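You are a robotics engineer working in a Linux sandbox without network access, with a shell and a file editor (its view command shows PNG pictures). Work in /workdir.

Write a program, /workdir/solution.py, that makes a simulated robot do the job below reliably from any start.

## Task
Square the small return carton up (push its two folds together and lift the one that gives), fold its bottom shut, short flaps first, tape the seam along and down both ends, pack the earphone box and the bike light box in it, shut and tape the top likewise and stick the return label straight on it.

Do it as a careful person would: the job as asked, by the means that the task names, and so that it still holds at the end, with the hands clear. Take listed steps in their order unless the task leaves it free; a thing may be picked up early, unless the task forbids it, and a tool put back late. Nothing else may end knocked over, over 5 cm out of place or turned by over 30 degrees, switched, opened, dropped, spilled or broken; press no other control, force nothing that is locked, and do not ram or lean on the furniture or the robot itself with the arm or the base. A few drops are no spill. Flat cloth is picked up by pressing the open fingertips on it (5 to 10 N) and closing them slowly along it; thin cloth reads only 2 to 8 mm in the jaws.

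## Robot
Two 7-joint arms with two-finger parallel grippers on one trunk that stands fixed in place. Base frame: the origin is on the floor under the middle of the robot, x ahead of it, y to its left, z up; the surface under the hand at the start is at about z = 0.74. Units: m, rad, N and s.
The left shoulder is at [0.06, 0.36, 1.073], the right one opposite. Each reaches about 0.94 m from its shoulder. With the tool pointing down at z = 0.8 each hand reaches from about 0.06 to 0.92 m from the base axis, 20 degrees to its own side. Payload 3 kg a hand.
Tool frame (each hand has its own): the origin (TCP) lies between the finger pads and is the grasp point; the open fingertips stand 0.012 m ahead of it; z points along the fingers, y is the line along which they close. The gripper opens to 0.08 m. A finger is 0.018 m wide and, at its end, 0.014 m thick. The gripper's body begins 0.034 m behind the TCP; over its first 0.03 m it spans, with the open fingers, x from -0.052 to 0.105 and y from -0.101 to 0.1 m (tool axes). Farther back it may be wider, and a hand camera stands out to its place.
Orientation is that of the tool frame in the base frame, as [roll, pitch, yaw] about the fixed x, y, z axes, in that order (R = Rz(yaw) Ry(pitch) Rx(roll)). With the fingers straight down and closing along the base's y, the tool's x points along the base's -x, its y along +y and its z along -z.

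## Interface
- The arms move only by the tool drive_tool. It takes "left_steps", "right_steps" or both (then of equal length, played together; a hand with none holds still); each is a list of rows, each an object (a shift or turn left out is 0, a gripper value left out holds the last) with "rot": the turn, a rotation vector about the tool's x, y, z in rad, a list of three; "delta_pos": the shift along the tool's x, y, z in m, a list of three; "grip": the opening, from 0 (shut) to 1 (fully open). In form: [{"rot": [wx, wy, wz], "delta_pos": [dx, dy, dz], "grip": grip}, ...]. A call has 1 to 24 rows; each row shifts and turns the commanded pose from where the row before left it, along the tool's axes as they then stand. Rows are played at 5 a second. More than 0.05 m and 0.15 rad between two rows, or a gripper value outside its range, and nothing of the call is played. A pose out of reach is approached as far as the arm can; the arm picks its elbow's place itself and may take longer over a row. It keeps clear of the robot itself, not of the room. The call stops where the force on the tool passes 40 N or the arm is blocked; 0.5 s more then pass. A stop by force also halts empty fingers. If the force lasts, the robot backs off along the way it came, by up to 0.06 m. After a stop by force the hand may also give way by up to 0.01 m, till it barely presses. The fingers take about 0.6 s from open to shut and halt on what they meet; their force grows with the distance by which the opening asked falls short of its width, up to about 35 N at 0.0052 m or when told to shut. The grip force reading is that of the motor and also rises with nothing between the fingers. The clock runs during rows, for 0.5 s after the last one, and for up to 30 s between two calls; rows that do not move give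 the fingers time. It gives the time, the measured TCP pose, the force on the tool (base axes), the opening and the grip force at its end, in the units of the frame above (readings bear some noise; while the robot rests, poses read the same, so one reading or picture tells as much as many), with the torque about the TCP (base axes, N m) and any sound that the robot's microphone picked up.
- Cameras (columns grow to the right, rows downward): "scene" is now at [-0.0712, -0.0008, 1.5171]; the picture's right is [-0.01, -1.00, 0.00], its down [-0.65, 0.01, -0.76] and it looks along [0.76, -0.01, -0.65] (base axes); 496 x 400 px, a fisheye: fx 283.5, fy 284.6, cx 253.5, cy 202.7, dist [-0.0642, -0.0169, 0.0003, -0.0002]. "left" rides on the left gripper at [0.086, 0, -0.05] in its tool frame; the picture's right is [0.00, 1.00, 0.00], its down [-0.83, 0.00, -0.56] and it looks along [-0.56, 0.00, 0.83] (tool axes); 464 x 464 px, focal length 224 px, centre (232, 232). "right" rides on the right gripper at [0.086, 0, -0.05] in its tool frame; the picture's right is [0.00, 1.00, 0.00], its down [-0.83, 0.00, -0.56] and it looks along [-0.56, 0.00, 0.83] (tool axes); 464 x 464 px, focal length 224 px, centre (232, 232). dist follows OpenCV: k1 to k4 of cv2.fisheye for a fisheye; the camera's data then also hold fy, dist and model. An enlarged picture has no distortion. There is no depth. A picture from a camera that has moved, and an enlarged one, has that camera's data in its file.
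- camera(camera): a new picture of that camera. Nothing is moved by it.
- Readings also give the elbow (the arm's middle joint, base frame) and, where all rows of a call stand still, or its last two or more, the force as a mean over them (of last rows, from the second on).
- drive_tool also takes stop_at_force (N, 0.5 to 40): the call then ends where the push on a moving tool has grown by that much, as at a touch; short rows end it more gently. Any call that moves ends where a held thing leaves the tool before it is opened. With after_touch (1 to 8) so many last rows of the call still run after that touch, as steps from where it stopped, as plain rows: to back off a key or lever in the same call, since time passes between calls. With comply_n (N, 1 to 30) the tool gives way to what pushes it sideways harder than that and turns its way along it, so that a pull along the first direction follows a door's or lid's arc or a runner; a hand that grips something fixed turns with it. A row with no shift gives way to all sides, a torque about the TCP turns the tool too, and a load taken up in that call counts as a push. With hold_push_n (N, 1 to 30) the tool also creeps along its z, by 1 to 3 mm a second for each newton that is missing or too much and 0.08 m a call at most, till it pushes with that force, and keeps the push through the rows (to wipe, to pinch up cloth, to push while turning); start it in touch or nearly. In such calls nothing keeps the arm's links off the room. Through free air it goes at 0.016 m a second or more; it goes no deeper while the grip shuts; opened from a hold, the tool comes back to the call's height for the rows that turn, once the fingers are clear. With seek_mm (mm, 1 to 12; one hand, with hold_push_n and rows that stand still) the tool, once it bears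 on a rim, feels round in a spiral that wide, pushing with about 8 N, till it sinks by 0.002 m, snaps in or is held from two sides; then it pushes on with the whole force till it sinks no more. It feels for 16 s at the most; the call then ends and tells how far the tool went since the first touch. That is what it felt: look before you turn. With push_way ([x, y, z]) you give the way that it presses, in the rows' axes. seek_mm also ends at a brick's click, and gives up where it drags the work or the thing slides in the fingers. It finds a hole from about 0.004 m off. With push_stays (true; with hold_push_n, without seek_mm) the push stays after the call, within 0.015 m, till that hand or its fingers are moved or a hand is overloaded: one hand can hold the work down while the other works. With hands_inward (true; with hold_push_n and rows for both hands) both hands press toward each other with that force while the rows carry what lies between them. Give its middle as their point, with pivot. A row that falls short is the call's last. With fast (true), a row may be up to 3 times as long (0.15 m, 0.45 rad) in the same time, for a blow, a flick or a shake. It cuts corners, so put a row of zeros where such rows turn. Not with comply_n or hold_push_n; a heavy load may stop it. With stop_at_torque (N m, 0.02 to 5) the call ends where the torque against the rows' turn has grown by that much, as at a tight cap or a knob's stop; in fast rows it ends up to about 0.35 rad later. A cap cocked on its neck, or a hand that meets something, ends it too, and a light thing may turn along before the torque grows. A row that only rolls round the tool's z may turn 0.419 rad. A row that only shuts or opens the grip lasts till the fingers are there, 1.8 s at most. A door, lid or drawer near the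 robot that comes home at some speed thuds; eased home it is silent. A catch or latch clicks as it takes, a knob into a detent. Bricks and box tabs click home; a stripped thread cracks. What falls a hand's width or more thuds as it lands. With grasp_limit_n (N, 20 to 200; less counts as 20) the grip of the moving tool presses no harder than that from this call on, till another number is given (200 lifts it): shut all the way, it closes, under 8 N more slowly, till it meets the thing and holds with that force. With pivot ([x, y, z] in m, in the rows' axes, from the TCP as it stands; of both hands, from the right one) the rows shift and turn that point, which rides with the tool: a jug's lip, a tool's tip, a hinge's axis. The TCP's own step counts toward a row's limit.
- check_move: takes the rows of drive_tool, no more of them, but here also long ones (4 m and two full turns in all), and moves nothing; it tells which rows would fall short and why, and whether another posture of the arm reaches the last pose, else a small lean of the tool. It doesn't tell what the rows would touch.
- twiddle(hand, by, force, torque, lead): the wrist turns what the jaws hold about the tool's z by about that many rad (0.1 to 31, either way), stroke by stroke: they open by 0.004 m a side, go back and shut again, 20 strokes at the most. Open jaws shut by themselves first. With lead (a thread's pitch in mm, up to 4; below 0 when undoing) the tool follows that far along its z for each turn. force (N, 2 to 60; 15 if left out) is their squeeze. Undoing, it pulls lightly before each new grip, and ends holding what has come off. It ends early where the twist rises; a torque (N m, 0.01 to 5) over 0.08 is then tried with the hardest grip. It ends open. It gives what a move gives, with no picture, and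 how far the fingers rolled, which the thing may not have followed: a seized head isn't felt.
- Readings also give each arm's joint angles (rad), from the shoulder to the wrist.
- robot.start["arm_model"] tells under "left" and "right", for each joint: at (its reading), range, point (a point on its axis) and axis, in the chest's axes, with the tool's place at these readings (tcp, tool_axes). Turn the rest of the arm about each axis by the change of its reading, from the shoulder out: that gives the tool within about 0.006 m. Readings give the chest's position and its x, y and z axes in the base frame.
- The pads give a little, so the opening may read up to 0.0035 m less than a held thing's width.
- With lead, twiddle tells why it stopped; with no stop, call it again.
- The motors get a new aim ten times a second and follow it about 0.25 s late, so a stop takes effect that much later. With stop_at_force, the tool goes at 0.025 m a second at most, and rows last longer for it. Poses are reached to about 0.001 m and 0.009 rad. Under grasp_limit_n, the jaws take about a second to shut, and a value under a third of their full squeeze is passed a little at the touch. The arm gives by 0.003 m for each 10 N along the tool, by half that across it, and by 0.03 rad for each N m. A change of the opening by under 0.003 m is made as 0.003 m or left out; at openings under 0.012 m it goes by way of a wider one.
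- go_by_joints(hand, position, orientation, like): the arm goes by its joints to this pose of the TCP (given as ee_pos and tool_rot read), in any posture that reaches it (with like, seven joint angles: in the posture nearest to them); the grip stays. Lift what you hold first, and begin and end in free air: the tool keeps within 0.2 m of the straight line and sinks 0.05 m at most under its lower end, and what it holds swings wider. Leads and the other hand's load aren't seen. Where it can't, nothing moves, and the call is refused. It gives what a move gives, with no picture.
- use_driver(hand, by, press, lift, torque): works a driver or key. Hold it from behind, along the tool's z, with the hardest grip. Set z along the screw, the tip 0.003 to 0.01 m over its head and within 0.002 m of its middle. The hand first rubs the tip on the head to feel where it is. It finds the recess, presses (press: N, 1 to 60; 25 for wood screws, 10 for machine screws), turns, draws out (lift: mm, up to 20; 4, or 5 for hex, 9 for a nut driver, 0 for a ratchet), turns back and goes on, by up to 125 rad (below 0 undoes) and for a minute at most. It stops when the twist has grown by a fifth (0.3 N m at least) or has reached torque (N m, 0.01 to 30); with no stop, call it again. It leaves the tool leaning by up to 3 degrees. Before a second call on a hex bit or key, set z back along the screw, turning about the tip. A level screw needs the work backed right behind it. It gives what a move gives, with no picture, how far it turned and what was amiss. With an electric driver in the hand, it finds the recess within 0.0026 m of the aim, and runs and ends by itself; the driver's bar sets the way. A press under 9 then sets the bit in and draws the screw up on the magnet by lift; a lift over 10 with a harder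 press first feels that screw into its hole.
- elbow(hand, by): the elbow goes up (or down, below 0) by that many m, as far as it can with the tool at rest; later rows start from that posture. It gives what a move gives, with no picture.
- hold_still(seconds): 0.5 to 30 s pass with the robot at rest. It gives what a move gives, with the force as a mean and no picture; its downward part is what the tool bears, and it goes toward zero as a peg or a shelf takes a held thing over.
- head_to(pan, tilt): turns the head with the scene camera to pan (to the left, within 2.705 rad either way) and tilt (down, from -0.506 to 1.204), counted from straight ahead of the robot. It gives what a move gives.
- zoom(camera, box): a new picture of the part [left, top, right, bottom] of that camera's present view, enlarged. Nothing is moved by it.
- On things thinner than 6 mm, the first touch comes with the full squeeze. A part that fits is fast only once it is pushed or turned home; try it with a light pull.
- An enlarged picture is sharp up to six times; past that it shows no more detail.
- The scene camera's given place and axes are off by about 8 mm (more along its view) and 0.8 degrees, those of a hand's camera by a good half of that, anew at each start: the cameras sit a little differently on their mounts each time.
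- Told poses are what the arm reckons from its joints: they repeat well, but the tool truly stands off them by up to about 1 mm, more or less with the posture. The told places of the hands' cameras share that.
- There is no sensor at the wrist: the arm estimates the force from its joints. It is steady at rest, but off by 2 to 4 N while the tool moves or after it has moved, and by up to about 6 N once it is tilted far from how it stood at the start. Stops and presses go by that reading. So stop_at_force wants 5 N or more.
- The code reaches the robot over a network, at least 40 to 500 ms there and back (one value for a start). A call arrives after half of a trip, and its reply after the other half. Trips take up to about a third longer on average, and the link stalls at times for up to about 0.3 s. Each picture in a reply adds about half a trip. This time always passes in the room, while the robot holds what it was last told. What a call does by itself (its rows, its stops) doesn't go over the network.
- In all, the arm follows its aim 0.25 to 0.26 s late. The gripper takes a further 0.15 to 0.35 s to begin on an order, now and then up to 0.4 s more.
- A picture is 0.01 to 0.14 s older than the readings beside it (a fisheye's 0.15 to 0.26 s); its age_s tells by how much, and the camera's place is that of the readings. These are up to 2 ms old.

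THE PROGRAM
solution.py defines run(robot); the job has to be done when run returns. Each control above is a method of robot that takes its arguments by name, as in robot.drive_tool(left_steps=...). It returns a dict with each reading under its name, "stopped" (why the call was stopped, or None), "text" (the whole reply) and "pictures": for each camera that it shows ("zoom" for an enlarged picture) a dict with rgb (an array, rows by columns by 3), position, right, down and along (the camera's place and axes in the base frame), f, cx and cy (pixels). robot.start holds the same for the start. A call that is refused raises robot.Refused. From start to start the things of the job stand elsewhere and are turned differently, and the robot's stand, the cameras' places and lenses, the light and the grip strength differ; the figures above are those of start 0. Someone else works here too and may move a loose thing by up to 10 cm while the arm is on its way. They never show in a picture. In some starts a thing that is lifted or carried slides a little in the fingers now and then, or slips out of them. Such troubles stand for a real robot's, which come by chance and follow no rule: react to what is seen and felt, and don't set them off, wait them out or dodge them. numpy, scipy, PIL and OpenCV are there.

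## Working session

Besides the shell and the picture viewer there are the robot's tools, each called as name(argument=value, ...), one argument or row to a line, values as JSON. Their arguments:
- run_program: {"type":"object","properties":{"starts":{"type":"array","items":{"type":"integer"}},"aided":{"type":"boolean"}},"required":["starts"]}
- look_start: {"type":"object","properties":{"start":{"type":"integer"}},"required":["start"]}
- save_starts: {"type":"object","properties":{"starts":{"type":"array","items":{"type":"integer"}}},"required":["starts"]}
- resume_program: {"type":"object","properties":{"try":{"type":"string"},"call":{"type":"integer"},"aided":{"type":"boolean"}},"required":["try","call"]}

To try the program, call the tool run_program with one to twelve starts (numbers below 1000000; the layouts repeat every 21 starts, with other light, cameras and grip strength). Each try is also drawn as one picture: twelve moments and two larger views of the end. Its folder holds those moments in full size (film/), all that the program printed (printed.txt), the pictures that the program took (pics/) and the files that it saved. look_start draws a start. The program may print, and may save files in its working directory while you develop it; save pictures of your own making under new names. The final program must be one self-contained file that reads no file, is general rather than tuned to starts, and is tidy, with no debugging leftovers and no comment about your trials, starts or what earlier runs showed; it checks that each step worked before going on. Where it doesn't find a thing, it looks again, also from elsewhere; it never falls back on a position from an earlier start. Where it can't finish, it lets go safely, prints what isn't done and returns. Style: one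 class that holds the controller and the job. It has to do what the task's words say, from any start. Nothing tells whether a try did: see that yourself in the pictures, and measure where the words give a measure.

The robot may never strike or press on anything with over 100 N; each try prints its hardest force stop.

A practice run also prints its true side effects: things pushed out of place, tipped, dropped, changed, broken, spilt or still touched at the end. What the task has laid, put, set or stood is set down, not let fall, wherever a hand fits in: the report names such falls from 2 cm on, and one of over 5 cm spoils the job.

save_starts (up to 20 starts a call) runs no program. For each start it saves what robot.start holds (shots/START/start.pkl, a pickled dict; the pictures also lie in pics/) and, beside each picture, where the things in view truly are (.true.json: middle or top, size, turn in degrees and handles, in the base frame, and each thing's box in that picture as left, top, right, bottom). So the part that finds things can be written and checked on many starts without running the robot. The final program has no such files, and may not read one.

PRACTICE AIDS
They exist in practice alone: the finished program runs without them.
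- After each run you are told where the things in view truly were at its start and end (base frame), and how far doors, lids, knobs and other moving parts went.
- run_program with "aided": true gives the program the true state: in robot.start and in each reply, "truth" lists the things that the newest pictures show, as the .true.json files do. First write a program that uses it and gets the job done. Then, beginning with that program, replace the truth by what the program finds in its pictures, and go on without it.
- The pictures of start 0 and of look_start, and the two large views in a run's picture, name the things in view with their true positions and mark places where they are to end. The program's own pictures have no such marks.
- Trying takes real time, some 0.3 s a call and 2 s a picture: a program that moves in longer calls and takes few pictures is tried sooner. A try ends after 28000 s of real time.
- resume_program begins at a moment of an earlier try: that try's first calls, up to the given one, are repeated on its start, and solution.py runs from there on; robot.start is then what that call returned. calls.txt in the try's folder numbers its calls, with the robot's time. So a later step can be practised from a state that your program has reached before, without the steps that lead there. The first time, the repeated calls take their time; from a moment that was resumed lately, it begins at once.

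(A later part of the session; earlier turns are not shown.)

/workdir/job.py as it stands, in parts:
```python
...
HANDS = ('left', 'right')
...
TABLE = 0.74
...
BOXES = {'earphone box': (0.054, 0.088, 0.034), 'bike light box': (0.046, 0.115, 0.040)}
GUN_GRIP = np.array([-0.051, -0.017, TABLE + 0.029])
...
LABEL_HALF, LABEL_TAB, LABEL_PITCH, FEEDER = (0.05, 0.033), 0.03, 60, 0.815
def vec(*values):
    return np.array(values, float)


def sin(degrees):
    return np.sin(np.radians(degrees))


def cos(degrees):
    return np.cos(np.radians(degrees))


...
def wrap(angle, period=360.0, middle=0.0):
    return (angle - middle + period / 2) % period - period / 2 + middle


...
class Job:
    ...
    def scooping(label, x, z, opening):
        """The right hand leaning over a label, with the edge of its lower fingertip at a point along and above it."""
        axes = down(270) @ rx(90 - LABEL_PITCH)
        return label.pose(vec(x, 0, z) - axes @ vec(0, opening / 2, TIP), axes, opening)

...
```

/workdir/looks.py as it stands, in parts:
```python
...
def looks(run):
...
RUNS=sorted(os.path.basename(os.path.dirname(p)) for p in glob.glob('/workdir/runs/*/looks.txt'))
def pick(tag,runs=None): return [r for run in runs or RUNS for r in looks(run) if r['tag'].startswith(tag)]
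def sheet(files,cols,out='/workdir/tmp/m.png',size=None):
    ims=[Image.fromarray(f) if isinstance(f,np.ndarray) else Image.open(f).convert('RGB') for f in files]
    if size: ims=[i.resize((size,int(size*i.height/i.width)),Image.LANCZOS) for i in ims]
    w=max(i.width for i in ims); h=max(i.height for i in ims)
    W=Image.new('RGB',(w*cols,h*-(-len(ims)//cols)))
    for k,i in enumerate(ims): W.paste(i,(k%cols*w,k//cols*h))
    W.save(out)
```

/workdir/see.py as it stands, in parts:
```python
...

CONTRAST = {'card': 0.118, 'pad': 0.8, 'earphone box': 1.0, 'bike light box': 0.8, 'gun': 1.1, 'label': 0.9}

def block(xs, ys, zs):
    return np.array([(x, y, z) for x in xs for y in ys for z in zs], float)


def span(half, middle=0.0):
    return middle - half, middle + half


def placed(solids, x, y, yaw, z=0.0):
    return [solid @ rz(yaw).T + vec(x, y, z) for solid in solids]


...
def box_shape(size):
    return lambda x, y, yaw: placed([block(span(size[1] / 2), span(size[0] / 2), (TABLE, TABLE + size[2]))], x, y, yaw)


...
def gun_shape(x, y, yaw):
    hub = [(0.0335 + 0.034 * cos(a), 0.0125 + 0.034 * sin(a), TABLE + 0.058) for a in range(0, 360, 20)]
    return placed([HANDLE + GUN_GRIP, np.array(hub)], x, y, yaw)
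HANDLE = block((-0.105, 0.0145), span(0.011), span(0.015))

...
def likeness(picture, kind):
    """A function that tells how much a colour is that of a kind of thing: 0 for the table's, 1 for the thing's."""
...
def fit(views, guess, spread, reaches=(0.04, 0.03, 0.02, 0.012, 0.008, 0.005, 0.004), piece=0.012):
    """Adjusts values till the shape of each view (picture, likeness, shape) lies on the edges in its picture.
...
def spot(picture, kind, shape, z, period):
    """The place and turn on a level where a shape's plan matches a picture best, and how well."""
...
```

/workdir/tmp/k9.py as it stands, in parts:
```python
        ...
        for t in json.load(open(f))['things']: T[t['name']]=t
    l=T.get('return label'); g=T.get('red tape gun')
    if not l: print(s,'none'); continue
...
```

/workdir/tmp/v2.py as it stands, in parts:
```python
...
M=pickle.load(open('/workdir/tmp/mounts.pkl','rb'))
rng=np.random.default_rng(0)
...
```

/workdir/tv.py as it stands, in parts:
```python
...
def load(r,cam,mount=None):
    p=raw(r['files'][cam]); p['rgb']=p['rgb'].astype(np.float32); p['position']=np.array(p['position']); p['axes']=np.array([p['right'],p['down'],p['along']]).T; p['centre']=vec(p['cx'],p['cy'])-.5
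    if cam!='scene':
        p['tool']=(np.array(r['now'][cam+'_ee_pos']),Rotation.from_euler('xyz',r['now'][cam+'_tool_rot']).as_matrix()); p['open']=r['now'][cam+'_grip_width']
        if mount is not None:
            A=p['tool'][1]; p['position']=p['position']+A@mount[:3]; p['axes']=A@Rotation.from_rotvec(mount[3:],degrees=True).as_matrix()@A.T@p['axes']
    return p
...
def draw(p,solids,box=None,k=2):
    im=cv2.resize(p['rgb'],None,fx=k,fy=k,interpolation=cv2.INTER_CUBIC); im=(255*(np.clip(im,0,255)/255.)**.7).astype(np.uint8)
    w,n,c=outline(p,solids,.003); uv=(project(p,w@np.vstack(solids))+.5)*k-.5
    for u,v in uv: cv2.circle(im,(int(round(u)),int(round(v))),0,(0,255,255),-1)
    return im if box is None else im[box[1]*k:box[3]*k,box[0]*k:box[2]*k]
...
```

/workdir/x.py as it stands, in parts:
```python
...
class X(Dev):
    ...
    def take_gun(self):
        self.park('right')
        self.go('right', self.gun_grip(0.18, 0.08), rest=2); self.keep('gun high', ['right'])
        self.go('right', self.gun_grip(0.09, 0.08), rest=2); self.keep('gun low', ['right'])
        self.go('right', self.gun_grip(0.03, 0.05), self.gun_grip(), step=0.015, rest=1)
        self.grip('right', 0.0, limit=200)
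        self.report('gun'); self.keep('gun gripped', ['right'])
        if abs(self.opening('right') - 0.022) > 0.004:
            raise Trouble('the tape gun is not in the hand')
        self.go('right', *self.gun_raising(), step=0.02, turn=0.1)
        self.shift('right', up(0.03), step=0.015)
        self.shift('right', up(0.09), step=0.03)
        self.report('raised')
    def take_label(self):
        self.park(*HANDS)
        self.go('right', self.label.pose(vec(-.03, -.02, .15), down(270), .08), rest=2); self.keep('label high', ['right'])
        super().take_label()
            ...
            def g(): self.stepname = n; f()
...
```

View /workdir/tmp/m.png

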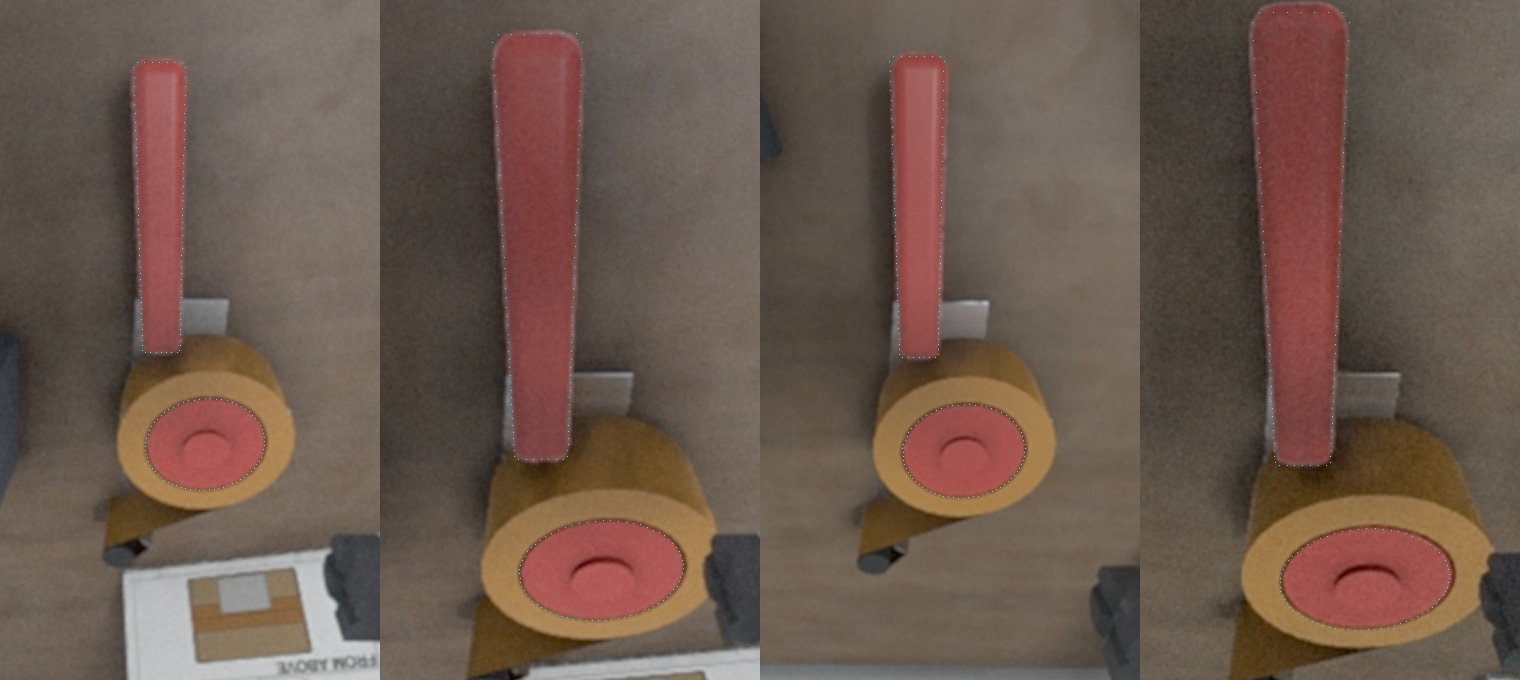

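```bash
cd /workdir && cat > tmp/v9.py <<'EOF'
import sys; sys.path.insert(0,'/workdir'); sys.path.insert(0,'/workdir/tmp')
from v2 import *
def gs(x,y,yaw,a0,a1,w,z1,hx,hy,hr,hz,yy):
    return placed([block((a0,a1),span(w,yy),span(z1))+GUN_GRIP,np.array([(hx+hr*cos(a),hy+hr*sin(a),TABLE+hz) for a in range(0,360,20)])],x,y,yaw)
V=[]
for run in RUNS:
    L=looks(run); g=L[0]['truth']['red tape gun']; tr=(*g['centre'][:2],g['yaw'])
    for r in [L[0]]+pick('gun high',[run])[:1]+pick('gun low',[run])[:1]+pick('label high',[run])[:0]+pick('carton short1 90',[run])[:1]:
      for h in r['files']:
        if h=='scene' or (h=='left' and r['tag']=='park'): continue
        p=load(r,h,M[run,h]); V.append((p,likeness(p,'gun'),lambda *v,tr=tr:gs(*tr,*v)))
v,q=fit(V,[-.102,.025,.011,.015,.0365,.009,.0365,.058,0],[.005]*9,(.012,.008,.005,.003,.003,.003),.008); print(v*1e3,q)
EOF
python3 tmp/v9.py
```

```text
[-100.5   30.8   10.5   14.2   36.6    8.9   36.6   57.9   -0.6] 0.5950498453076659
```

```bash
cd /workdir && python3 - <<'EOF'
s=open('see.py').read()
s=s.replace("(0.0335 + 0.034 * cos(a), 0.0125 + 0.034 * sin(a), TABLE + 0.058)","(0.0367 + 0.0366 * cos(a), 0.009 + 0.0366 * sin(a), TABLE + 0.058)")
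s=s.replace("block((-0.105, 0.0145), span(0.011), span(0.015))","block((-0.1005, 0.029), span(0.0104), span(0.0155, 0.001))")
open('see.py','w').write(s)
EOF
cat > tmp/v10.py <<'EOF'
import sys; sys.path.insert(0,'/workdir'); sys.path.insert(0,'/workdir/tmp')
from v2 import *
K={'card':(flat_shape,TABLE+.008,180),'earphone box':(box_shape(BOXES['earphone box']),TABLE+.025,180),'bike light box':(box_shape(BOXES['bike light box']),TABLE+.03,180),'gun':(gun_shape,TABLE+.05,360),'label':(label_shape,FEEDER,180)}
for run in RUNS:
    L=looks(run); r=L[0]; T=r['truth']; P={h:load(r,h,M[run,h]) for h in HANDS}
    fl=pick('flat 130',[run])[0]['flat']; T2=pick('flat 130',[run])[0]['truth']
    T=dict(pick('survey 2',[run])[0]['truth'],**T)
    tr={'card':(fl[0],fl[1],fl[3]),'gun':(*T['red tape gun']['centre'][:2],T['red tape gun']['yaw']),'label':(*T['return label']['centre'][:2],T['return label']['yaw']+90)}
    for n in BOXES: tr[n]=(*T[n]['centre'][:2],T[n]['yaw']+90)
    for k,(sh,z,per) in K.items():
        s=f'{run[4:]:8}{k[:5]:6}'
        for h in HANDS:
            t=time.time(); g,sc=spot(P[h],k,sh,z,per); t=time.time()-t
            err=lambda v:vec(*(v[:2]-tr[k][:2])*1e3,wrap(v[2]-tr[k][2],per))
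            s+=f' | {h[0]} {sc:.2f} {err(g)}'
            if sc>.25:
                try: v,q=fit([(P[h],likeness(P[h],k),sh)],g,[.02,.02,10],(.02,.012,.008,.005,.004,.004),.008); s+=f' -> {err(v)} {q:.2f}'
                except Exception as e: s+=repr(e)[:30]
        print(s,'%.1fs'%t)
EOF
python3 tmp/v10.py | sed -E 's/ +/ /g'
```

```text
start0 card | l 0.72 [ 0.5 -0.5 0.5] -> [-0.4 -6.3 0.3] 0.80 | r 0.76 [ 4.5 -0.5 0.5] -> [ 6.3 -1.1 0.3] 0.79 0.1s
start0 earph | l 0.47 [-9. 4. -2.] -> [-0.7 -0.6 -0.3] 0.91 | r 0.60 [ 7. -32. 48.] -> [ 1.3 2.9 19.6] 0.32 0.2s
start0 bike | l 0.59 [-24. -3. 0.] -> [-0.7 -2.5 -0.7] 0.58 | r 0.57 [-20. -23. 5.] -> [ 4.5 -0.1 -2.4] 0.64 0.2s
start0 gun | l 0.01 [-215. 351. -88.] | r 0.60 [ 1. -1. 2.] -> [-2.3 -1.4 0.5] 0.94 0.4s
start0 label | l 0.65 [184. 504. -68.] -> [182.1 506. -70.7] 0.74 | r 0.86 [ 0. -4. 2.] -> [-2.9 -3.1 0.1] 0.81 0.1s
start13 card | l 0.79 [ 2.9 -1.4 0.1] -> [ 4.1 -0.8 0.8] 0.78 | r 0.76 [ 6.9 -1.4 0.1] -> [5.2 6.3 0.6] 0.76 0.1s
start13 earph | l 0.49 [-12. 0. -1.] -> [ 3.4 1. -1. ] 0.89 | r 0.27 [ 324. -356. 84.] -> [ 324. -356. 84.] 0.00 0.1s
start13 bike | l 0.50 [-17. -4. -2.] -> [4.1 1.8 0.5] 0.70 | r 0.57 [ 23. -28. 73.] -> [ 54.3 12.7 -86.4] 0.50 0.1s
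start13 gun | l 0.46 [ 4. 4. -16.] -> [-3. 5. 2.6] 0.80 | r 0.59 [ 4. 0. -1.] -> [-1.8 0. -0.3] 0.94 0.3s
start13 label | l 0.65 [317. 751. -12.] -> [284.7 745.4 -10.2] 0.50 | r 0.84 [ 1. -1. -2.] -> [-1.1 0.3 -0.9] 0.69 0.1s
start16 card | l 0.75 [ 0.9 -0.8 1.4] -> [-1.4 -4.6 -0. ] 0.82 | r 0.81 [ 4.9 -0.8 1.4] -> [ 7.8 -0.8 0.7] 0.82 0.2s
start16 earph | l 0.47 [-24. 5. -4.] -> [-0. -2.1 -0.4] 0.91 | r 0.62 [-20. -19. 1.] -> [ 5.8 -0.1 0.6] 0.91 0.2s
start16 bike | l 0.34 [-15. -3. 0.] -> [ 2.4 -2.4 -2.7] 0.42 | r 0.68 [ -3. -31. 5.] -> [ 4.7 -0.2 0.1] 0.85 0.1s
start16 gun | l 0.02 [ 78. 496. 129.] | r 0.63 [ 6. -4. -1.] -> [ 0.4 -2.1 -0.4] 0.98 0.3s
start16 label | l 0.62 [379. 582. -4.] -> [390.8 579.1 -6.7] 0.38 | r 0.82 [ 3. -2. 1.] -> [ 1.7 -3.6 -0.6] 0.95 0.1s
start18 card | l 0.63 [ 1.1 -2.7 -2.3] -> [ 7.2 -7. 1.3] 0.60 | r 0.73 [5.1 5.3 2.7] -> [4.9 3. 0.7] 0.87 0.1s
start18 earph | l 0.50 [-14. -2. 5.] -> [ 3.2 -5. 1.4] 0.86 | r 0.61 [-10. -22. -10.] -> [ 4.1 6.1 -0.6] 0.84 0.1s
start18 bike | l 0.50 [-20. -14. -4.] -> [ 1.9 -3.5 0.8] 0.68 | r 0.14 [ 196. -254. 71.] 0.1s
start18 gun | l 0.15 [ 26. -34. 30.] | r 0.64 [10. 2. 0.] -> [0.9 0.6 0.4] 0.98 0.3s
start18 label | l 0.61 [325. 300. -25.] -> [316.3 302. -20.7] 0.33 | r 0.86 [5. 0. 0.] -> [ 3.4 -1.4 0.1] 0.83 0.1s
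start2 card | l 0.67 [-2.5 -1.8 -0. ] -> [ 0. -6.4 0.3] 0.63 | r 0.65 [ 5.5 2.2 -0. ] -> [9.2 2. 1.3] 0.79 0.1s
start2 earph | l 0.48 [-7. -6. -6.] -> [-1.7 -1.6 -0. ] 1.00 | r 0.33 [ 385. -1038. -31.] -> [ 385. -1038. -31.] 0.00 0.1s
start2 bike | l 0.41 [-21. -1. 1.] -> [-1.2 -2.1 0.5] 0.56 | r 0.62 [ -5. -29. 11.] -> [5.1 4.7 1.5] 0.78 0.1s
start2 gun | l 0.22 [ 17. -19. 24.] | r 0.62 [ 9. 1. -1.] -> [ 5.4 -0.6 0.5] 0.96 0.3s
start2 label | l 0.65 [197. 489. -85.] -> [200.5 490.2 89. ] 0.43 | r 0.85 [ 9. -3. 0.] -> [ 6.8 -2.4 -0.5] 0.71 0.1s
start4 card | l 0.78 [-0.7 -1.8 -1.7] -> [ 0.1 -2.1 -0.6] 0.75 | r 0.61 [ 35.3 -73.8 3.3] -> [ 29.8 -55.9 0.8] 0.55 0.1s
start4 earph | l 0.47 [-1. -2. -3.] -> [ 2. 1.1 -0.7] 1.00 | r 0.28 [-129. -338. 32.] -> [-129. -338. 32.] 0.00 0.1s
start4 bike | l 0.52 [-20. -13. 1.] -> [ 2.5 -1. -0.1] 0.66 | r 0.16 [-316. -405. -64.] 0.1s
start4 gun | l 0.56 [ -4. 1. -10.] -> [-6.5 1.2 1.2] 0.76 | r 0.57 [4. 1. 5.] -> [ 0.3 -2.8 -0.5] 0.85 0.3s
start4 label | l 0.60 [180. 628. -26.] -> [179.8 628.4 -26.1] 0.52 | r 0.81 [ 4. -4. -1.] -> [ 2.3 -3.6 -0.9] 0.79 0.1s
start6 card | l 0.62 [6.7 5. 3.3] -> [6.9 0. 0.7] 0.61 | r 0.61 [2.7 9. 3.3] -> [1.1 9.3 0.6] 0.65 0.1s
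start6 earph | l 0.46 [-1. -2. 11.] -> [1.9 3.4 0.6] 1.00 | r 0.29 [ 395. -1002. -34.] -> [ 395. -1002. -34.] 0.00 0.1s
start6 bike | l 0.42 [-15. -3. 0.] -> [ 4.5 2.6 -0.7] 0.54 | r 0.15 [253. 49. 75.] 0.1s
start6 gun | l 0.35 [ 11. 30. -44.] -> [ 0.9 32.5 -40. ] 0.38 | r 0.64 [-1. 6. 1.] -> [-4. 3.8 0.6] 0.91 0.3s
start6 label | l 0.60 [278. 780. -35.] -> [275.1 777.4 -32.3] 0.55 | r 0.83 [2. 4. 0.] -> [-1.1 2.1 -0.1] 0.81 0.1s
start9 card | l 0.70 [ 3. -8. 0.] -> [ 4.1 -6.7 -0.1] 0.58 | r 0.79 [3. 0. 0.] -> [ 6.3 -1.6 0.2] 0.73 0.1s
start9 earph | l 0.43 [-3. -5. -1.] -> [ 2.8 -1.7 0. ] 0.89 | r 0.31 [-107. -933. 69.] -> [-107. -933. 69.] 0.00 0.1s
start9 bike | l 0.45 [-24. -1. 15.] -> [ 5.2 -3.1 -1.1] 0.56 | r 0.52 [-20. -41. -5.] -> [2.1 0.7 3. ] 0.64 0.1s
start9 gun | l 0.01 [-185. 536. -90.] | r 0.66 [3. 0. 0.] -> [-1.6 -1.4 0.1] 0.93 0.3s
start9 label | l 0.60 [268. 635. 0.] -> [229.6 635.6 -0.1] 0.57 | r 0.84 [ 4. -5. 0.] -> [ 1.3 -3.5 -0.5] 0.98 0.2s
```

```bash
cd /workdir && cat > tmp/v11.py <<'EOF'
import sys; sys.path.insert(0,'/workdir'); sys.path.insert(0,'/workdir/tmp')
from v2 import *
def fs(x,y,yaw,x0,x1,y0,y1,z): return placed([block((x0,x1),(y0,y1),(TABLE,TABLE+z))],x,y,yaw)
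V=[]
for run in RUNS:
    for r in pick('flat 130',[run])+pick('flat 90',[run]):
      tr=(*r['flat'][:2],r['flat'][3])
      for h in HANDS:
        p=load(r,h,M[run,h]); V.append((p,likeness(p,'card'),lambda *v,tr=tr:fs(*tr,*v)))
v,q=fit(V,[-.124,.124,-.183,.183,.009],[.005]*5,(.012,.008,.005,.004,.004)); print(v*1e3,q)
sheet([draw(V[k][0],V[k][2](*v),(90,60,370,280),2) for k in (2,3,6,7)],2)
for run in RUNS:
    for r in pick('flat 130',[run]):
      tr=vec(*r['flat'][:2],r['flat'][3]); P=[load(r,h,M[run,h]) for h in HANDS]
      w,q=fit([(p,likeness(p,'card'),lambda *a:fs(*a,*v)) for p in P],tr+rng.normal(size=3)*vec(.01,.01,4),[.02,.02,10]); print(run,(w-tr)*vec(1e3,1e3,1),round(q,2))
for run in RUNS:
    r=pick('tube 130',[run])[0]; t=r['truth']['back wall']; P=[load(r,h,M[run,h]) for h in HANDS]
    w,q=fit([(p,likeness(p,'card'),lying_shape) for p in P],[*r['carton'][:2],0,0],[.02,.02,10,5]); print(run,(w-vec(*t['centre'][:2],0,0))*vec(1e3,1e3,1,1),round(q,2),t['axis'],t['now'],t['centre'],r['carton'])
EOF
python3 tmp/v11.py
```

```text
[-123.   123.5 -183.6  181.3   13.5] 0.5479068396226415
060_start0 [ 1.6 -0.1  0.1] 0.63
060_start0 [-0.   0.1 -0.2] 0.71
060_start13 [ 0.8 -0.3  0.8] 0.66
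060_start13 [1.2 0.3 0.1] 0.76
060_start16 [ 3.5 -0.1  0.1] 0.71
060_start16 [ 2.7  0.3 -0.1] 0.75
060_start18 [-1.   1.   0.4] 0.61
060_start18 [-1.1  0.   0.4] 0.48
060_start2 [-3.1  1.1 -0. ] 0.53
060_start2 [2.7 2.7 0.8] 0.48
060_start4 [ 1.  -0.3 -0.5] 0.53
060_start4 [ 0.5  0.3 -0.4] 0.66
060_start6 [-2.2  0.5  0.3] 0.53
060_start6 [-2.8 -0.4  0.6] 0.56
060_start9 [ 1.1 -1.7  0. ] 0.69
060_start9 [ 1.2 -2.4  0.2] 0.72
060_start0 [ 0.2 -3.4 -0.4  2.5] 0.86 [-1.0, 0.0, 0.0] 87.4 [0.658, 0.107, 0.895] [0.6589000549958753, 0.10800549958753436, 0.0, -90.0]
060_start13 [ 1.8 -3.8  0.6  1.6] 0.62 [-1.0, 0.0, 0.0] 87.4 [0.656, 0.11, 0.895] [0.656, 0.11, 0.0, -90.0]
060_start16 [ 2.7 -3.9 -0.2  1.8] 0.69 [-1.0, 0.0, 0.0] 87.4 [0.658, 0.103, 0.895] [0.6589000549958753, 0.10600549958753436, 0.0, -90.0]
060_start18 [ 1.2 -4.1  0.3  0.1] 0.46 [-1.0, 0.0, 0.0] 87.4 [0.654, 0.108, 0.895] [0.655, 0.10999999999999999, 0.0, -90.0]
060_start2 [-0.5 -0.6 -1.8  3.1] 0.44 [-1.0, 0.0, 0.0] 87.4 [0.659, 0.109, 0.895] [0.6599000549958753, 0.11, 0.0, -90.0]
060_start4 [ 1.9 -3.9 -0.4  2.6] 0.69 [-1.0, 0.0, 0.0] 87.4 [0.657, 0.11, 0.895] [0.66, 0.11, 0.0, -90.0]
060_start6 [ 1.  -4.   1.6  1.7] 0.28 [-1.0, 0.0, 0.0] 87.4 [0.655, 0.11, 0.895] [0.6559000549958753, 0.11, 0.0, -90.0]
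060_start9 [ 1.4 -5.7 -0.2  1.5] 0.69 [-1.0, 0.0, 0.0] 87.4 [0.655, 0.11, 0.895] [0.6559000549958753, 0.11, 0.0, -90.0]
```

View /workdir/tmp/m.png

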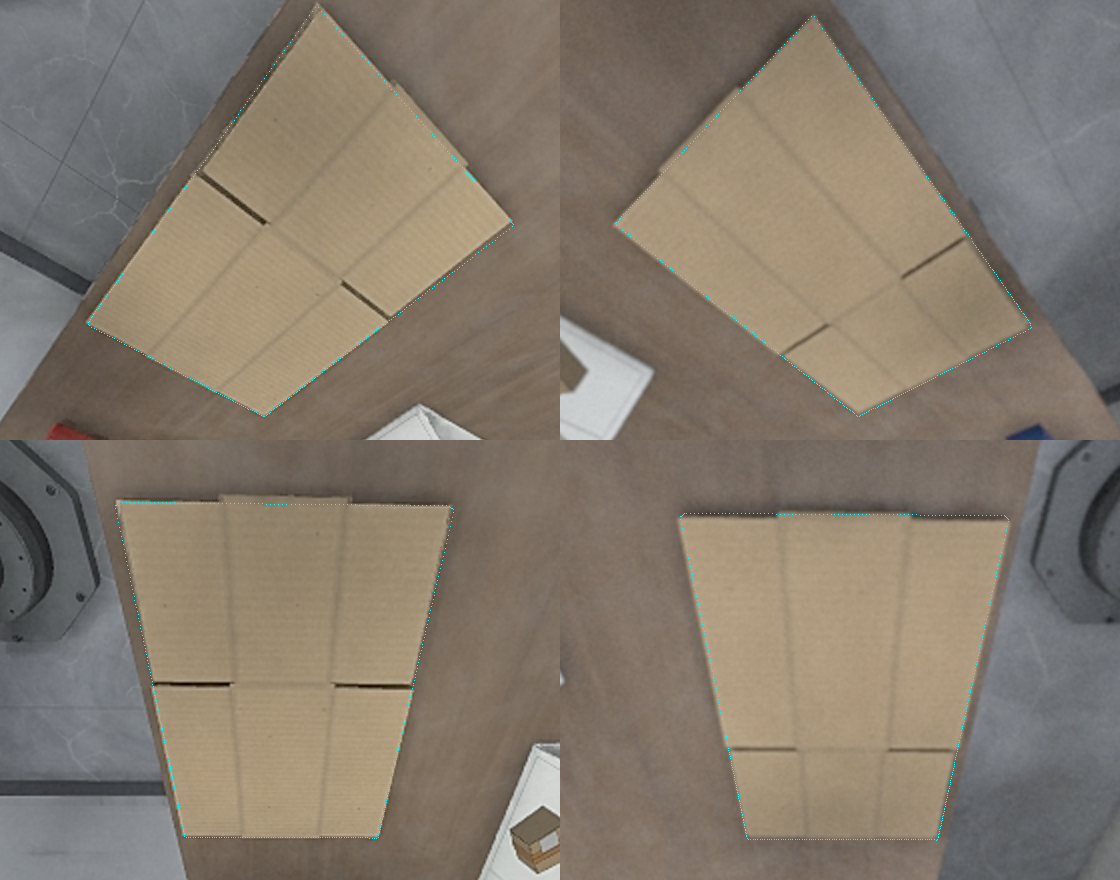

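```bash
cd /workdir && ls runs/060_start4 | head -30; grep -l "left the tool" runs/*/text.txt runs/*/printed.txt 2>/dev/null; for f in $(grep -l "left the tool" runs/*/text.txt); do echo == $f; grep -B3 -A4 "left the tool" $f | grep -v "^left_t\|^right_t\|elbow" | cut -c1-220; done | head -90
```

```text
after_long1.pkl
after_long2.pkl
after_pack.pkl
after_prepare.pkl
after_short1.pkl
after_short2.pkl
after_spread.pkl
after_square.pkl
after_stand.pkl
after_survey.pkl
after_tape1.pkl
after_turn.pkl
calls.txt
film
film.png
log.txt
looks.txt
pics
printed.txt
solution.py
text.txt
runs/044_start4/text.txt
runs/057_start13/text.txt
runs/057_start3/text.txt
runs/058_start3/text.txt
runs/060_start2/text.txt
runs/060_start4/text.txt
runs/028_start3/printed.txt
runs/042_start3/printed.txt
runs/042_start4/printed.txt
runs/044_start4/printed.txt
runs/057_start13/printed.txt
runs/057_start3/printed.txt
runs/058_start3/printed.txt
runs/060_start2/printed.txt
runs/060_start4/printed.txt
== runs/044_start4/text.txt
chest position: [-0.0001, -0.0001, 1.0731]
chest axes: [[1.0, 0.0, 0.0001], [0.0, 1.0, 0.0001], [-0.0001, -0.0001, 1.0]]
head pan, tilt: [0.166, 0.922]
stopped in row 1 (left hand): the held thing left the tool; the commanded pose is now the measured one
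### 27 drive_tool {'left_steps': 1} 
 clock: 34.5
left_ee_pos: [0.7981, 0.4682, 0.7961]
== runs/057_start13/text.txt
chest position: [-0.0003, -0.0, 1.0731]
chest axes: [[1.0, 0.0, 0.0002], [0.0, 1.0, 0.0], [-0.0002, 0.0, 1.0]]
head pan, tilt: [0.042, 0.66]
stopped in row 14 (right hand): the held thing left the tool; the commanded pose is now the measured one
### 142 camera {'camera': 'scene'} 
 taken
== runs/057_start3/text.txt
chest axes: [[1.0, -0.0001, 0.0001], [0.0001, 1.0, 0.0], [-0.0001, 0.0, 1.0]]
head pan, tilt: [0.031, 0.67]
heard: thud
stopped in row 15 (left hand): the held thing left the tool; the commanded pose is now the measured one
### 257 drive_tool {'left_steps': 1} 
 clock: 463.4
left_ee_pos: [0.6703, 0.223, 0.9784]
== runs/058_start3/text.txt
chest position: [0.0002, -0.0002, 1.0731]
chest axes: [[1.0, 0.0, -0.0001], [0.0, 1.0, 0.0], [0.0001, 0.0, 1.0]]
head pan, tilt: [0.031, 0.67]
stopped in row 6 (right hand): the held thing left the tool; the commanded pose is now the measured one
### 409 camera {'camera': 'scene'} 
 taken
== runs/060_start2/text.txt
chest position: [-0.0001, -0.0, 1.073]
chest axes: [[1.0, 0.0, 0.0], [0.0, 1.0, 0.0], [0.0, 0.0, 1.0]]
head pan, tilt: [0.265, 0.356]
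stopped in row 1 (left hand): the held thing left the tool; the commanded pose is now the measured one
### 42 drive_tool {'left_steps': 1} 
 clock: 49.1
left_ee_pos: [0.7304, 0.2561, 0.7973]
== runs/060_start4/text.txt
chest position: [0.0001, -0.0, 1.0731]
chest axes: [[1.0, 0.0, -0.0001], [0.0, 1.0, 0.0], [0.0001, 0.0, 1.0]]
head pan, tilt: [0.166, 0.922]
stopped in row 2 (left hand): the held thing left the tool; the commanded pose is now the measured one
### 25 drive_tool {'left_steps': 1} 
 clock: 16.9
left_ee_pos: [0.6066, 0.4138, 0.8152]
--
chest axes: [[1.0, 0.0, 0.0], [0.0, 1.0, -0.0002], [0.0, 0.0002, 1.0]]
head pan, tilt: [0.166, 0.922]
heard: thud
stopped in row 13 (left hand): the held thing left the tool; the commanded pose is now the measured one
### 455 drive_tool {'left_steps': 1} 
 clock: 706.0
left_ee_pos: [0.667, 0.3205, 0.9798]
--
chest position: [-0.0, -0.0, 1.0729]
chest axes: [[1.0, 0.0, 0.0], [0.0, 1.0, 0.0], [0.0, 0.0, 1.0]]
head pan, tilt: [0.166, 0.922]
stopped in row 10 (right hand): the held thing left the tool; the commanded pose is now the measured one
### 676 camera {'camera': 'scene'} 
 taken
```

```bash
cd /workdir && python3 -c "
from looks import *
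for run in RUNS:
    L=looks(run); last={}
    for r in L:
        for n in ('earphone box','bike light box','return label','label feeder','carton leaflet'):
            t=r['truth'].get(n)
            if t and 'centre' in t:
                c=np.array(t['centre'])
                if n in last and np.linalg.norm(c-last[n])>.006 and c[2]<.83: print(run[4:],r['tag'],n,last[n],c,t.get('yaw'),t.get('tilt'))
                last[n]=c
" | grep -v "inside\|packed\|enter" | cut -c1-170 | head -60
```

```text
start0 box bike light box earphone box [0.651 0.232 0.757] [0.63  0.445 0.757] -180.0 0
start0 flat scene bike light box [0.826 0.199 0.76 ] [0.759 0.445 0.76 ] 0.0 0
start0 carton tape2 scene earphone box [0.644 0.001 0.761] [ 0.639 -0.003  0.76 ] 157.0 0
start13 box bike light box earphone box [0.706 0.36  0.757] [0.631 0.445 0.757] 0.0 0
start13 flat scene bike light box [0.847 0.348 0.76 ] [0.759 0.446 0.76 ] 0.0 0
start16 box earphone box bike light box [0.725 0.267 0.76 ] [0.63  0.446 0.76 ] 180.0 0
start16 flat scene earphone box [0.874 0.115 0.757] [0.757 0.445 0.757] -2.0 0
start16 tube scene bike light box [0.63  0.446 0.76 ] [0.628 0.461 0.76 ] -177.0 0
start18 box bike light box earphone box [0.728 0.218 0.757] [0.629 0.446 0.757] 0.0 0
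start18 flat scene bike light box [0.814 0.446 0.76 ] [0.759 0.444 0.76 ] -180.0 0
start2 box bike light box earphone box [0.629 0.406 0.757] [0.63  0.445 0.757] 0.0 0
start2 flat scene bike light box [0.731 0.256 0.76 ] [0.761 0.445 0.76 ] 0.0 0
start4 box bike light box earphone box [0.608 0.415 0.757] [0.63  0.521 0.757] 0.0 0
start4 flat scene bike light box [0.798 0.469 0.76 ] [0.76  0.522 0.76 ] -180.0 0
start4 carton pack scene bike light box [0.76  0.522 0.76 ] [0.675 0.365 0.76 ] 176.0 0
start4 carton tape2 scene earphone box [0.626 0.08  0.76 ] [0.617 0.079 0.76 ] -15.0 0
start4 carton tape2 scene bike light box [0.626 0.08  0.797] [0.618 0.08  0.797] 165.0 0
start6 box bike light box earphone box [0.635 0.386 0.757] [0.63  0.445 0.757] 180.0 0
start6 flat scene bike light box [0.781 0.327 0.76 ] [0.76  0.444 0.76 ] 180.0 0
start6 carton tape2 scene earphone box [0.639 0.001 0.761] [0.631 0.003 0.76 ] 159.0 0
start6 carton tape2 scene bike light box [0.64  0.001 0.798] [0.632 0.003 0.797] 159.0 0
start9 box bike light box earphone box [0.585 0.317 0.757] [0.63  0.445 0.757] 180.0 0
start9 flat scene bike light box [0.826 0.333 0.76 ] [0.76  0.445 0.76 ] 0.0 0
start9 carton tape2 scene earphone box [0.639 0.    0.761] [0.633 0.001 0.76 ] 160.0 0
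start9 carton tape2 scene bike light box [0.639 0.    0.798] [0.633 0.001 0.797] -20.0 0
```

```bash
cd /workdir && cat tmp/hand.py kin.py tmp/k8.py | head -150; python3 - <<'EOF'
import json,glob
for n in range(20):
    T={}
    for f in glob.glob(f'/workdir/shots/{n}/pics/*.true.json'):
        d=json.load(open(f))
        for t in (d if isinstance(d,list) else d.get('things',d.get('truth',[]))): T[t['name']]=t
    print(n,[(k[:6],T[k]['centre'][:2],T[k].get('yaw')) for k in ('red tape gun','return label','label feeder','carton leaflet') if k in T])
EOF
```

```text
import sys; sys.path.insert(0,'/workdir')
import numpy as np
from job import *
from scipy.spatial import cKDTree
def boxpts(x,y,z,d=.006):
    g=[np.linspace(a,b,max(2,int(abs(b-a)/d)+1)) for a,b in (x,y,z)]
    P=np.stack(np.meshgrid(*g,indexing='ij'),-1); m=np.ones(P.shape[:3],bool); m[1:-1,1:-1,1:-1]=False
    return P[m]
def cyl(r,z0,z1):
    a,z=np.meshgrid(np.linspace(0,6.28,40),np.arange(z0,z1,.008)); return np.c_[r*np.cos(a).ravel(),r*np.sin(a).ravel(),z.ravel()]
def hand(w):
    P=[boxpts((-.009,.009),(s*w/2,s*(w/2+.013)),(-.007,.012),.004) for s in (1,-1)]+[boxpts((-.01,.01),(s*w/2,s*(w/2+.025)),(-.034,-.012)) for s in (1,-1)]
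    P+=[boxpts((-.022,.022),(-.102,.102),(-.105,-.034)),boxpts((-.052,-.028),(-.017,.017),(-.079,-.04)),boxpts((.07,.105),(-.015,.015),(-.079,-.045)),boxpts((.02,.08),(-.01,.01),(-.09,-.07)),cyl(.05,-.28,-.105),boxpts((-.03,.03),(-.09,0),(-.145,-.11))]
    return np.vstack(P)
def world(P,p,R): return P@R.T+p
def gap(A,B): return cKDTree(A).query(B)[0].min()
if __name__=='__main__':
    t=60; R=down(270)@rx(90-t); z=R[:,2]; print(z)
    A=np.vstack([world(hand(w),vec(-.02,0,.002)-.024*z+vec(sin(t),0,cos(t))*w/2,R) for w in (0,.02)])
    T=cKDTree(A); res=[]
    for x in (.025,.036):
      for cam in range(0,360,15):
        for tilt in range(-30,46,10):
          for roll in range(-30,31,10):
            Rl=down(cam,tilt)@rx(roll); H=hand(0)@Rl.T; low=H[H[:,2].argmin()]
            if low@Rl[:,2]<0.005: continue
            B=H-low+vec(x,0,0); res.append((round(T.query(B[::3])[0].min(),3),x,cam,tilt,roll,round(np.degrees(np.arccos(min(1,-Rl[2,2]))))))
    for lim in (15,25,35):
        print(lim,sorted([r for r in res if r[5]<=lim],reverse=True)[:10])
import numpy as np, pickle
from scipy.spatial.transform import Rotation as Rot
from scipy.optimize import least_squares
from base import *
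S=pickle.load(open('/workdir/shots/0/start.pkl','rb'))
M={h:{k:np.array(v,float) for k,v in S['arm_model'][h].items()} for h in HANDS}
CH=V(0,0,1.073)
def rod(a,t):
    K=np.array([[0,-a[2],a[1]],[a[2],0,-a[0]],[-a[1],a[0],0]]); return np.eye(3)+np.sin(t)*K+(1-np.cos(t))*K@K
def fk(h,q,full=False):
    m=M[h]; R=np.eye(3); t=np.zeros(3); pts=[]; ax=[]
    for i in range(7):
        a=m['axis'][i]/np.linalg.norm(m['axis'][i]); p=m['point'][i]
        pts.append(R@p+t+CH); ax.append(R@a)
        Ri=rod(a,q[i]-m['at'][i]); t=t+R@(p-Ri@p); R=R@Ri
    p=R@m['tcp']+t+CH; Rt=R@m['tool_axes'].T
    return (p,Rt,np.array(pts),np.array(ax)) if full else (p,Rt)
def ik(h,p,R,q0,it=150,center=0.02):
    lo,hi=M[h]['range'][:,0],M[h]['range'][:,1]; q=np.array(q0,float)
    for k in range(it):
        pc,Rc,pts,ax=fk(h,q,True)
        e=np.r_[p-pc,0.3*Rot.from_matrix(R@Rc.T).as_rotvec()]
        if np.linalg.norm(e)<2e-4 and k>5: break
        J=np.vstack([np.cross(ax,pc-pts).T,0.3*ax.T])
        Jp=J.T@np.linalg.inv(J@J.T+1e-4*np.eye(6))
        g=-(np.clip(0.35-(hi-q),0,None)-np.clip(0.35-(q-lo),0,None))
        dq=Jp@e+(np.eye(7)-Jp@J)@g*0.5
        dq*=min(1,0.25/max(1e-9,abs(dq).max()))
        q=np.clip(q+dq,lo,hi)
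    pc,Rc=fk(h,q); err=np.linalg.norm(np.r_[p-pc,0.3*Rot.from_matrix(R@Rc.T).as_rotvec()])
    return q,err,min((hi-q).min(),(q-lo).min())
HOME={'left':V(0.04,-0.46,0,2.6,0,1.0,0.03),'right':V(0.13,-0.29,0,2.44,0,1.0,0.13)}
def reach(h,p,R,q0=None,n=8):
    q=HOME[h] if q0 is None else q0
    p0,R0=fk(h,q); rv=Rot.from_matrix(R0.T@R).as_rotvec()
    for s in np.linspace(0,1,n+1)[1:]:
        q,err,mg=ik(h,p0+(np.array(p)-p0)*s,R0@Rot.from_rotvec(rv*s).as_matrix(),q,it=40 if s<1 else 200)
    return q,err,mg
if __name__=='__main__':
    print(fk('right',[0.1,0.77,0,1.25,0.01,1.28,0.1],True)[:3])
    print(fk('right',[0,0,0,0,0,0,0],True))
    print(fk('left',[0,0,0,0,0,0,0],True))
import sys; sys.path.insert(0,'/workdir')
import kin, numpy as np, json
from job import *
from scipy.optimize import least_squares
np.set_printoptions(precision=2,suppress=True,linewidth=200)
def solve(h,p,R,q3,q0):
    def f(x):
        q=np.insert(x,2,q3); pc,Rc=kin.fk(h,q); return np.r_[p-pc,.3*Rotation.from_matrix(R@Rc.T).as_rotvec()]
    r=least_squares(f,np.delete(q0,2)); return np.insert(r.x,2,q3),r.cost
def follow(h,poses,q,q3=0):
    for p,R in poses:
        p0,R0=kin.fk(h,q); rv=Rotation.from_matrix(R0.T@R).as_rotvec()
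        for s in np.linspace(0,1,7)[1:]:
            q,c=solve(h,p0+(p-p0)*s,R0@Rotation.from_rotvec(rv*s).as_matrix(),q3,q)
    return q,c
if __name__=='__main__':
  for n in range(20):
    d=json.load(open(f'shots/{n}/pics/000_scene.true.json')); L=d if isinstance(d,list) else [v for v in d.values() if isinstance(v,list)][0]
    t=[t for t in L if t['name']=='return label']
    if not t: print(n,'none'); continue
    t=t[0]; P=Place(*t['centre'][:2],t['yaw']+90,.815); out=[]
    for side,pitch in ((270,54),(270,62)):
        R=P.axes@down(side)@rx((90-pitch)*(-1 if side==90 else 1))
        q,c=follow('right',[(vec(.55,-.35,1.05),down(side+P.yaw)),(P.point(vec(-.07,0,.05)),R)],np.array(HOME['right']))
        out.append('q5 %.2f q6 %.2f q7 %.2f c%.0e'%(q[4],q[5],q[6],c))
    print(n,P.origin[:2],P.yaw,R[:,2],out)
  for y in (0,.09):
   for yaw in (-18+75*y,10,43,80):
    P=Place(.64-.15*y,y,yaw,.843); out=[]
    for side,pitch in ((270,56),(270,62)):
      for q3 in (0,):
        R=P.axes@down(side)@rx((90-pitch)*(-1 if side==90 else 1))
        q,c=follow('right',[(vec(.6,-.1,1.0),down(side+P.yaw)),(P.point(vec(-.035,0,.02)),R)],np.array(HOME['right']),q3)
        out.append(str(q))
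    print(y,yaw,out)
0 [('red ta', [0.729, -0.347], -7.0), ('return', [0.702, -0.516], -107.0)]
1 [('return', [0.635, -0.325], -113.0)]
2 [('red ta', [0.705, -0.257], 11.0), ('return', [0.729, -0.461], -100.0)]
3 [('red ta', [0.719, -0.262], 0.0), ('return', [0.738, -0.425], -90.0), ('label ', [0.771, -0.425], -90.0)]
4 [('red ta', [0.738, -0.129], -5.0), ('return', [0.718, -0.36], -64.0), ('label ', [0.748, -0.346], -64.0)]
5 [('return', [0.817, -0.381], -128.0)]
6 [('red ta', [0.715, -0.246], 9.0), ('return', [0.628, -0.476], -55.0), ('label ', [0.655, -0.457], -55.0)]
7 [('red ta', [0.719, -0.212], 0.0), ('return', [0.738, -0.375], -90.0)]
8 [('red ta', [0.759, -0.287], 6.0), ('return', [0.779, -0.524], -82.0), ('label ', [0.811, -0.52], -82.0)]
9 [('red ta', [0.719, -0.312], 0.0), ('return', [0.738, -0.475], -90.0), ('label ', [0.771, -0.475], -90.0)]
10 [('red ta', [0.76, -0.252], 4.0), ('return', [0.749, -0.492], -74.0), ('label ', [0.781, -0.482], -74.0)]
11 [('red ta', [0.722, -0.214], -1.0), ('return', [0.715, -0.417], -117.0), ('label ', [0.745, -0.432], -117.0)]
12 [('red ta', [0.719, -0.212], 0.0), ('return', [0.738, -0.375], -90.0), ('label ', [0.771, -0.375], -90.0)]
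13 [('red ta', [0.878, -0.22], 1.0), ('return', [0.693, -0.391], -73.0), ('label ', [0.725, -0.381], -73.0)]
14 [('red ta', [0.769, -0.212], 0.0), ('return', [0.788, -0.375], -90.0)]
15 [('return', [0.759, -0.404], -98.0)]
16 [('red ta', [0.752, -0.32], -4.0), ('return', [0.627, -0.506], -86.0), ('label ', [0.66, -0.503], -86.0)]
17 [('return', [0.664, -0.439], -104.0)]
18 [('red ta', [0.792, -0.294], 5.0), ('return', [0.693, -0.46], -100.0), ('label ', [0.726, -0.466], -100.0)]
19 [('red ta', [0.719, -0.262], 0.0), ('return', [0.738, -0.425], -90.0), ('label ', [0.771, -0.425], -90.0)]
```

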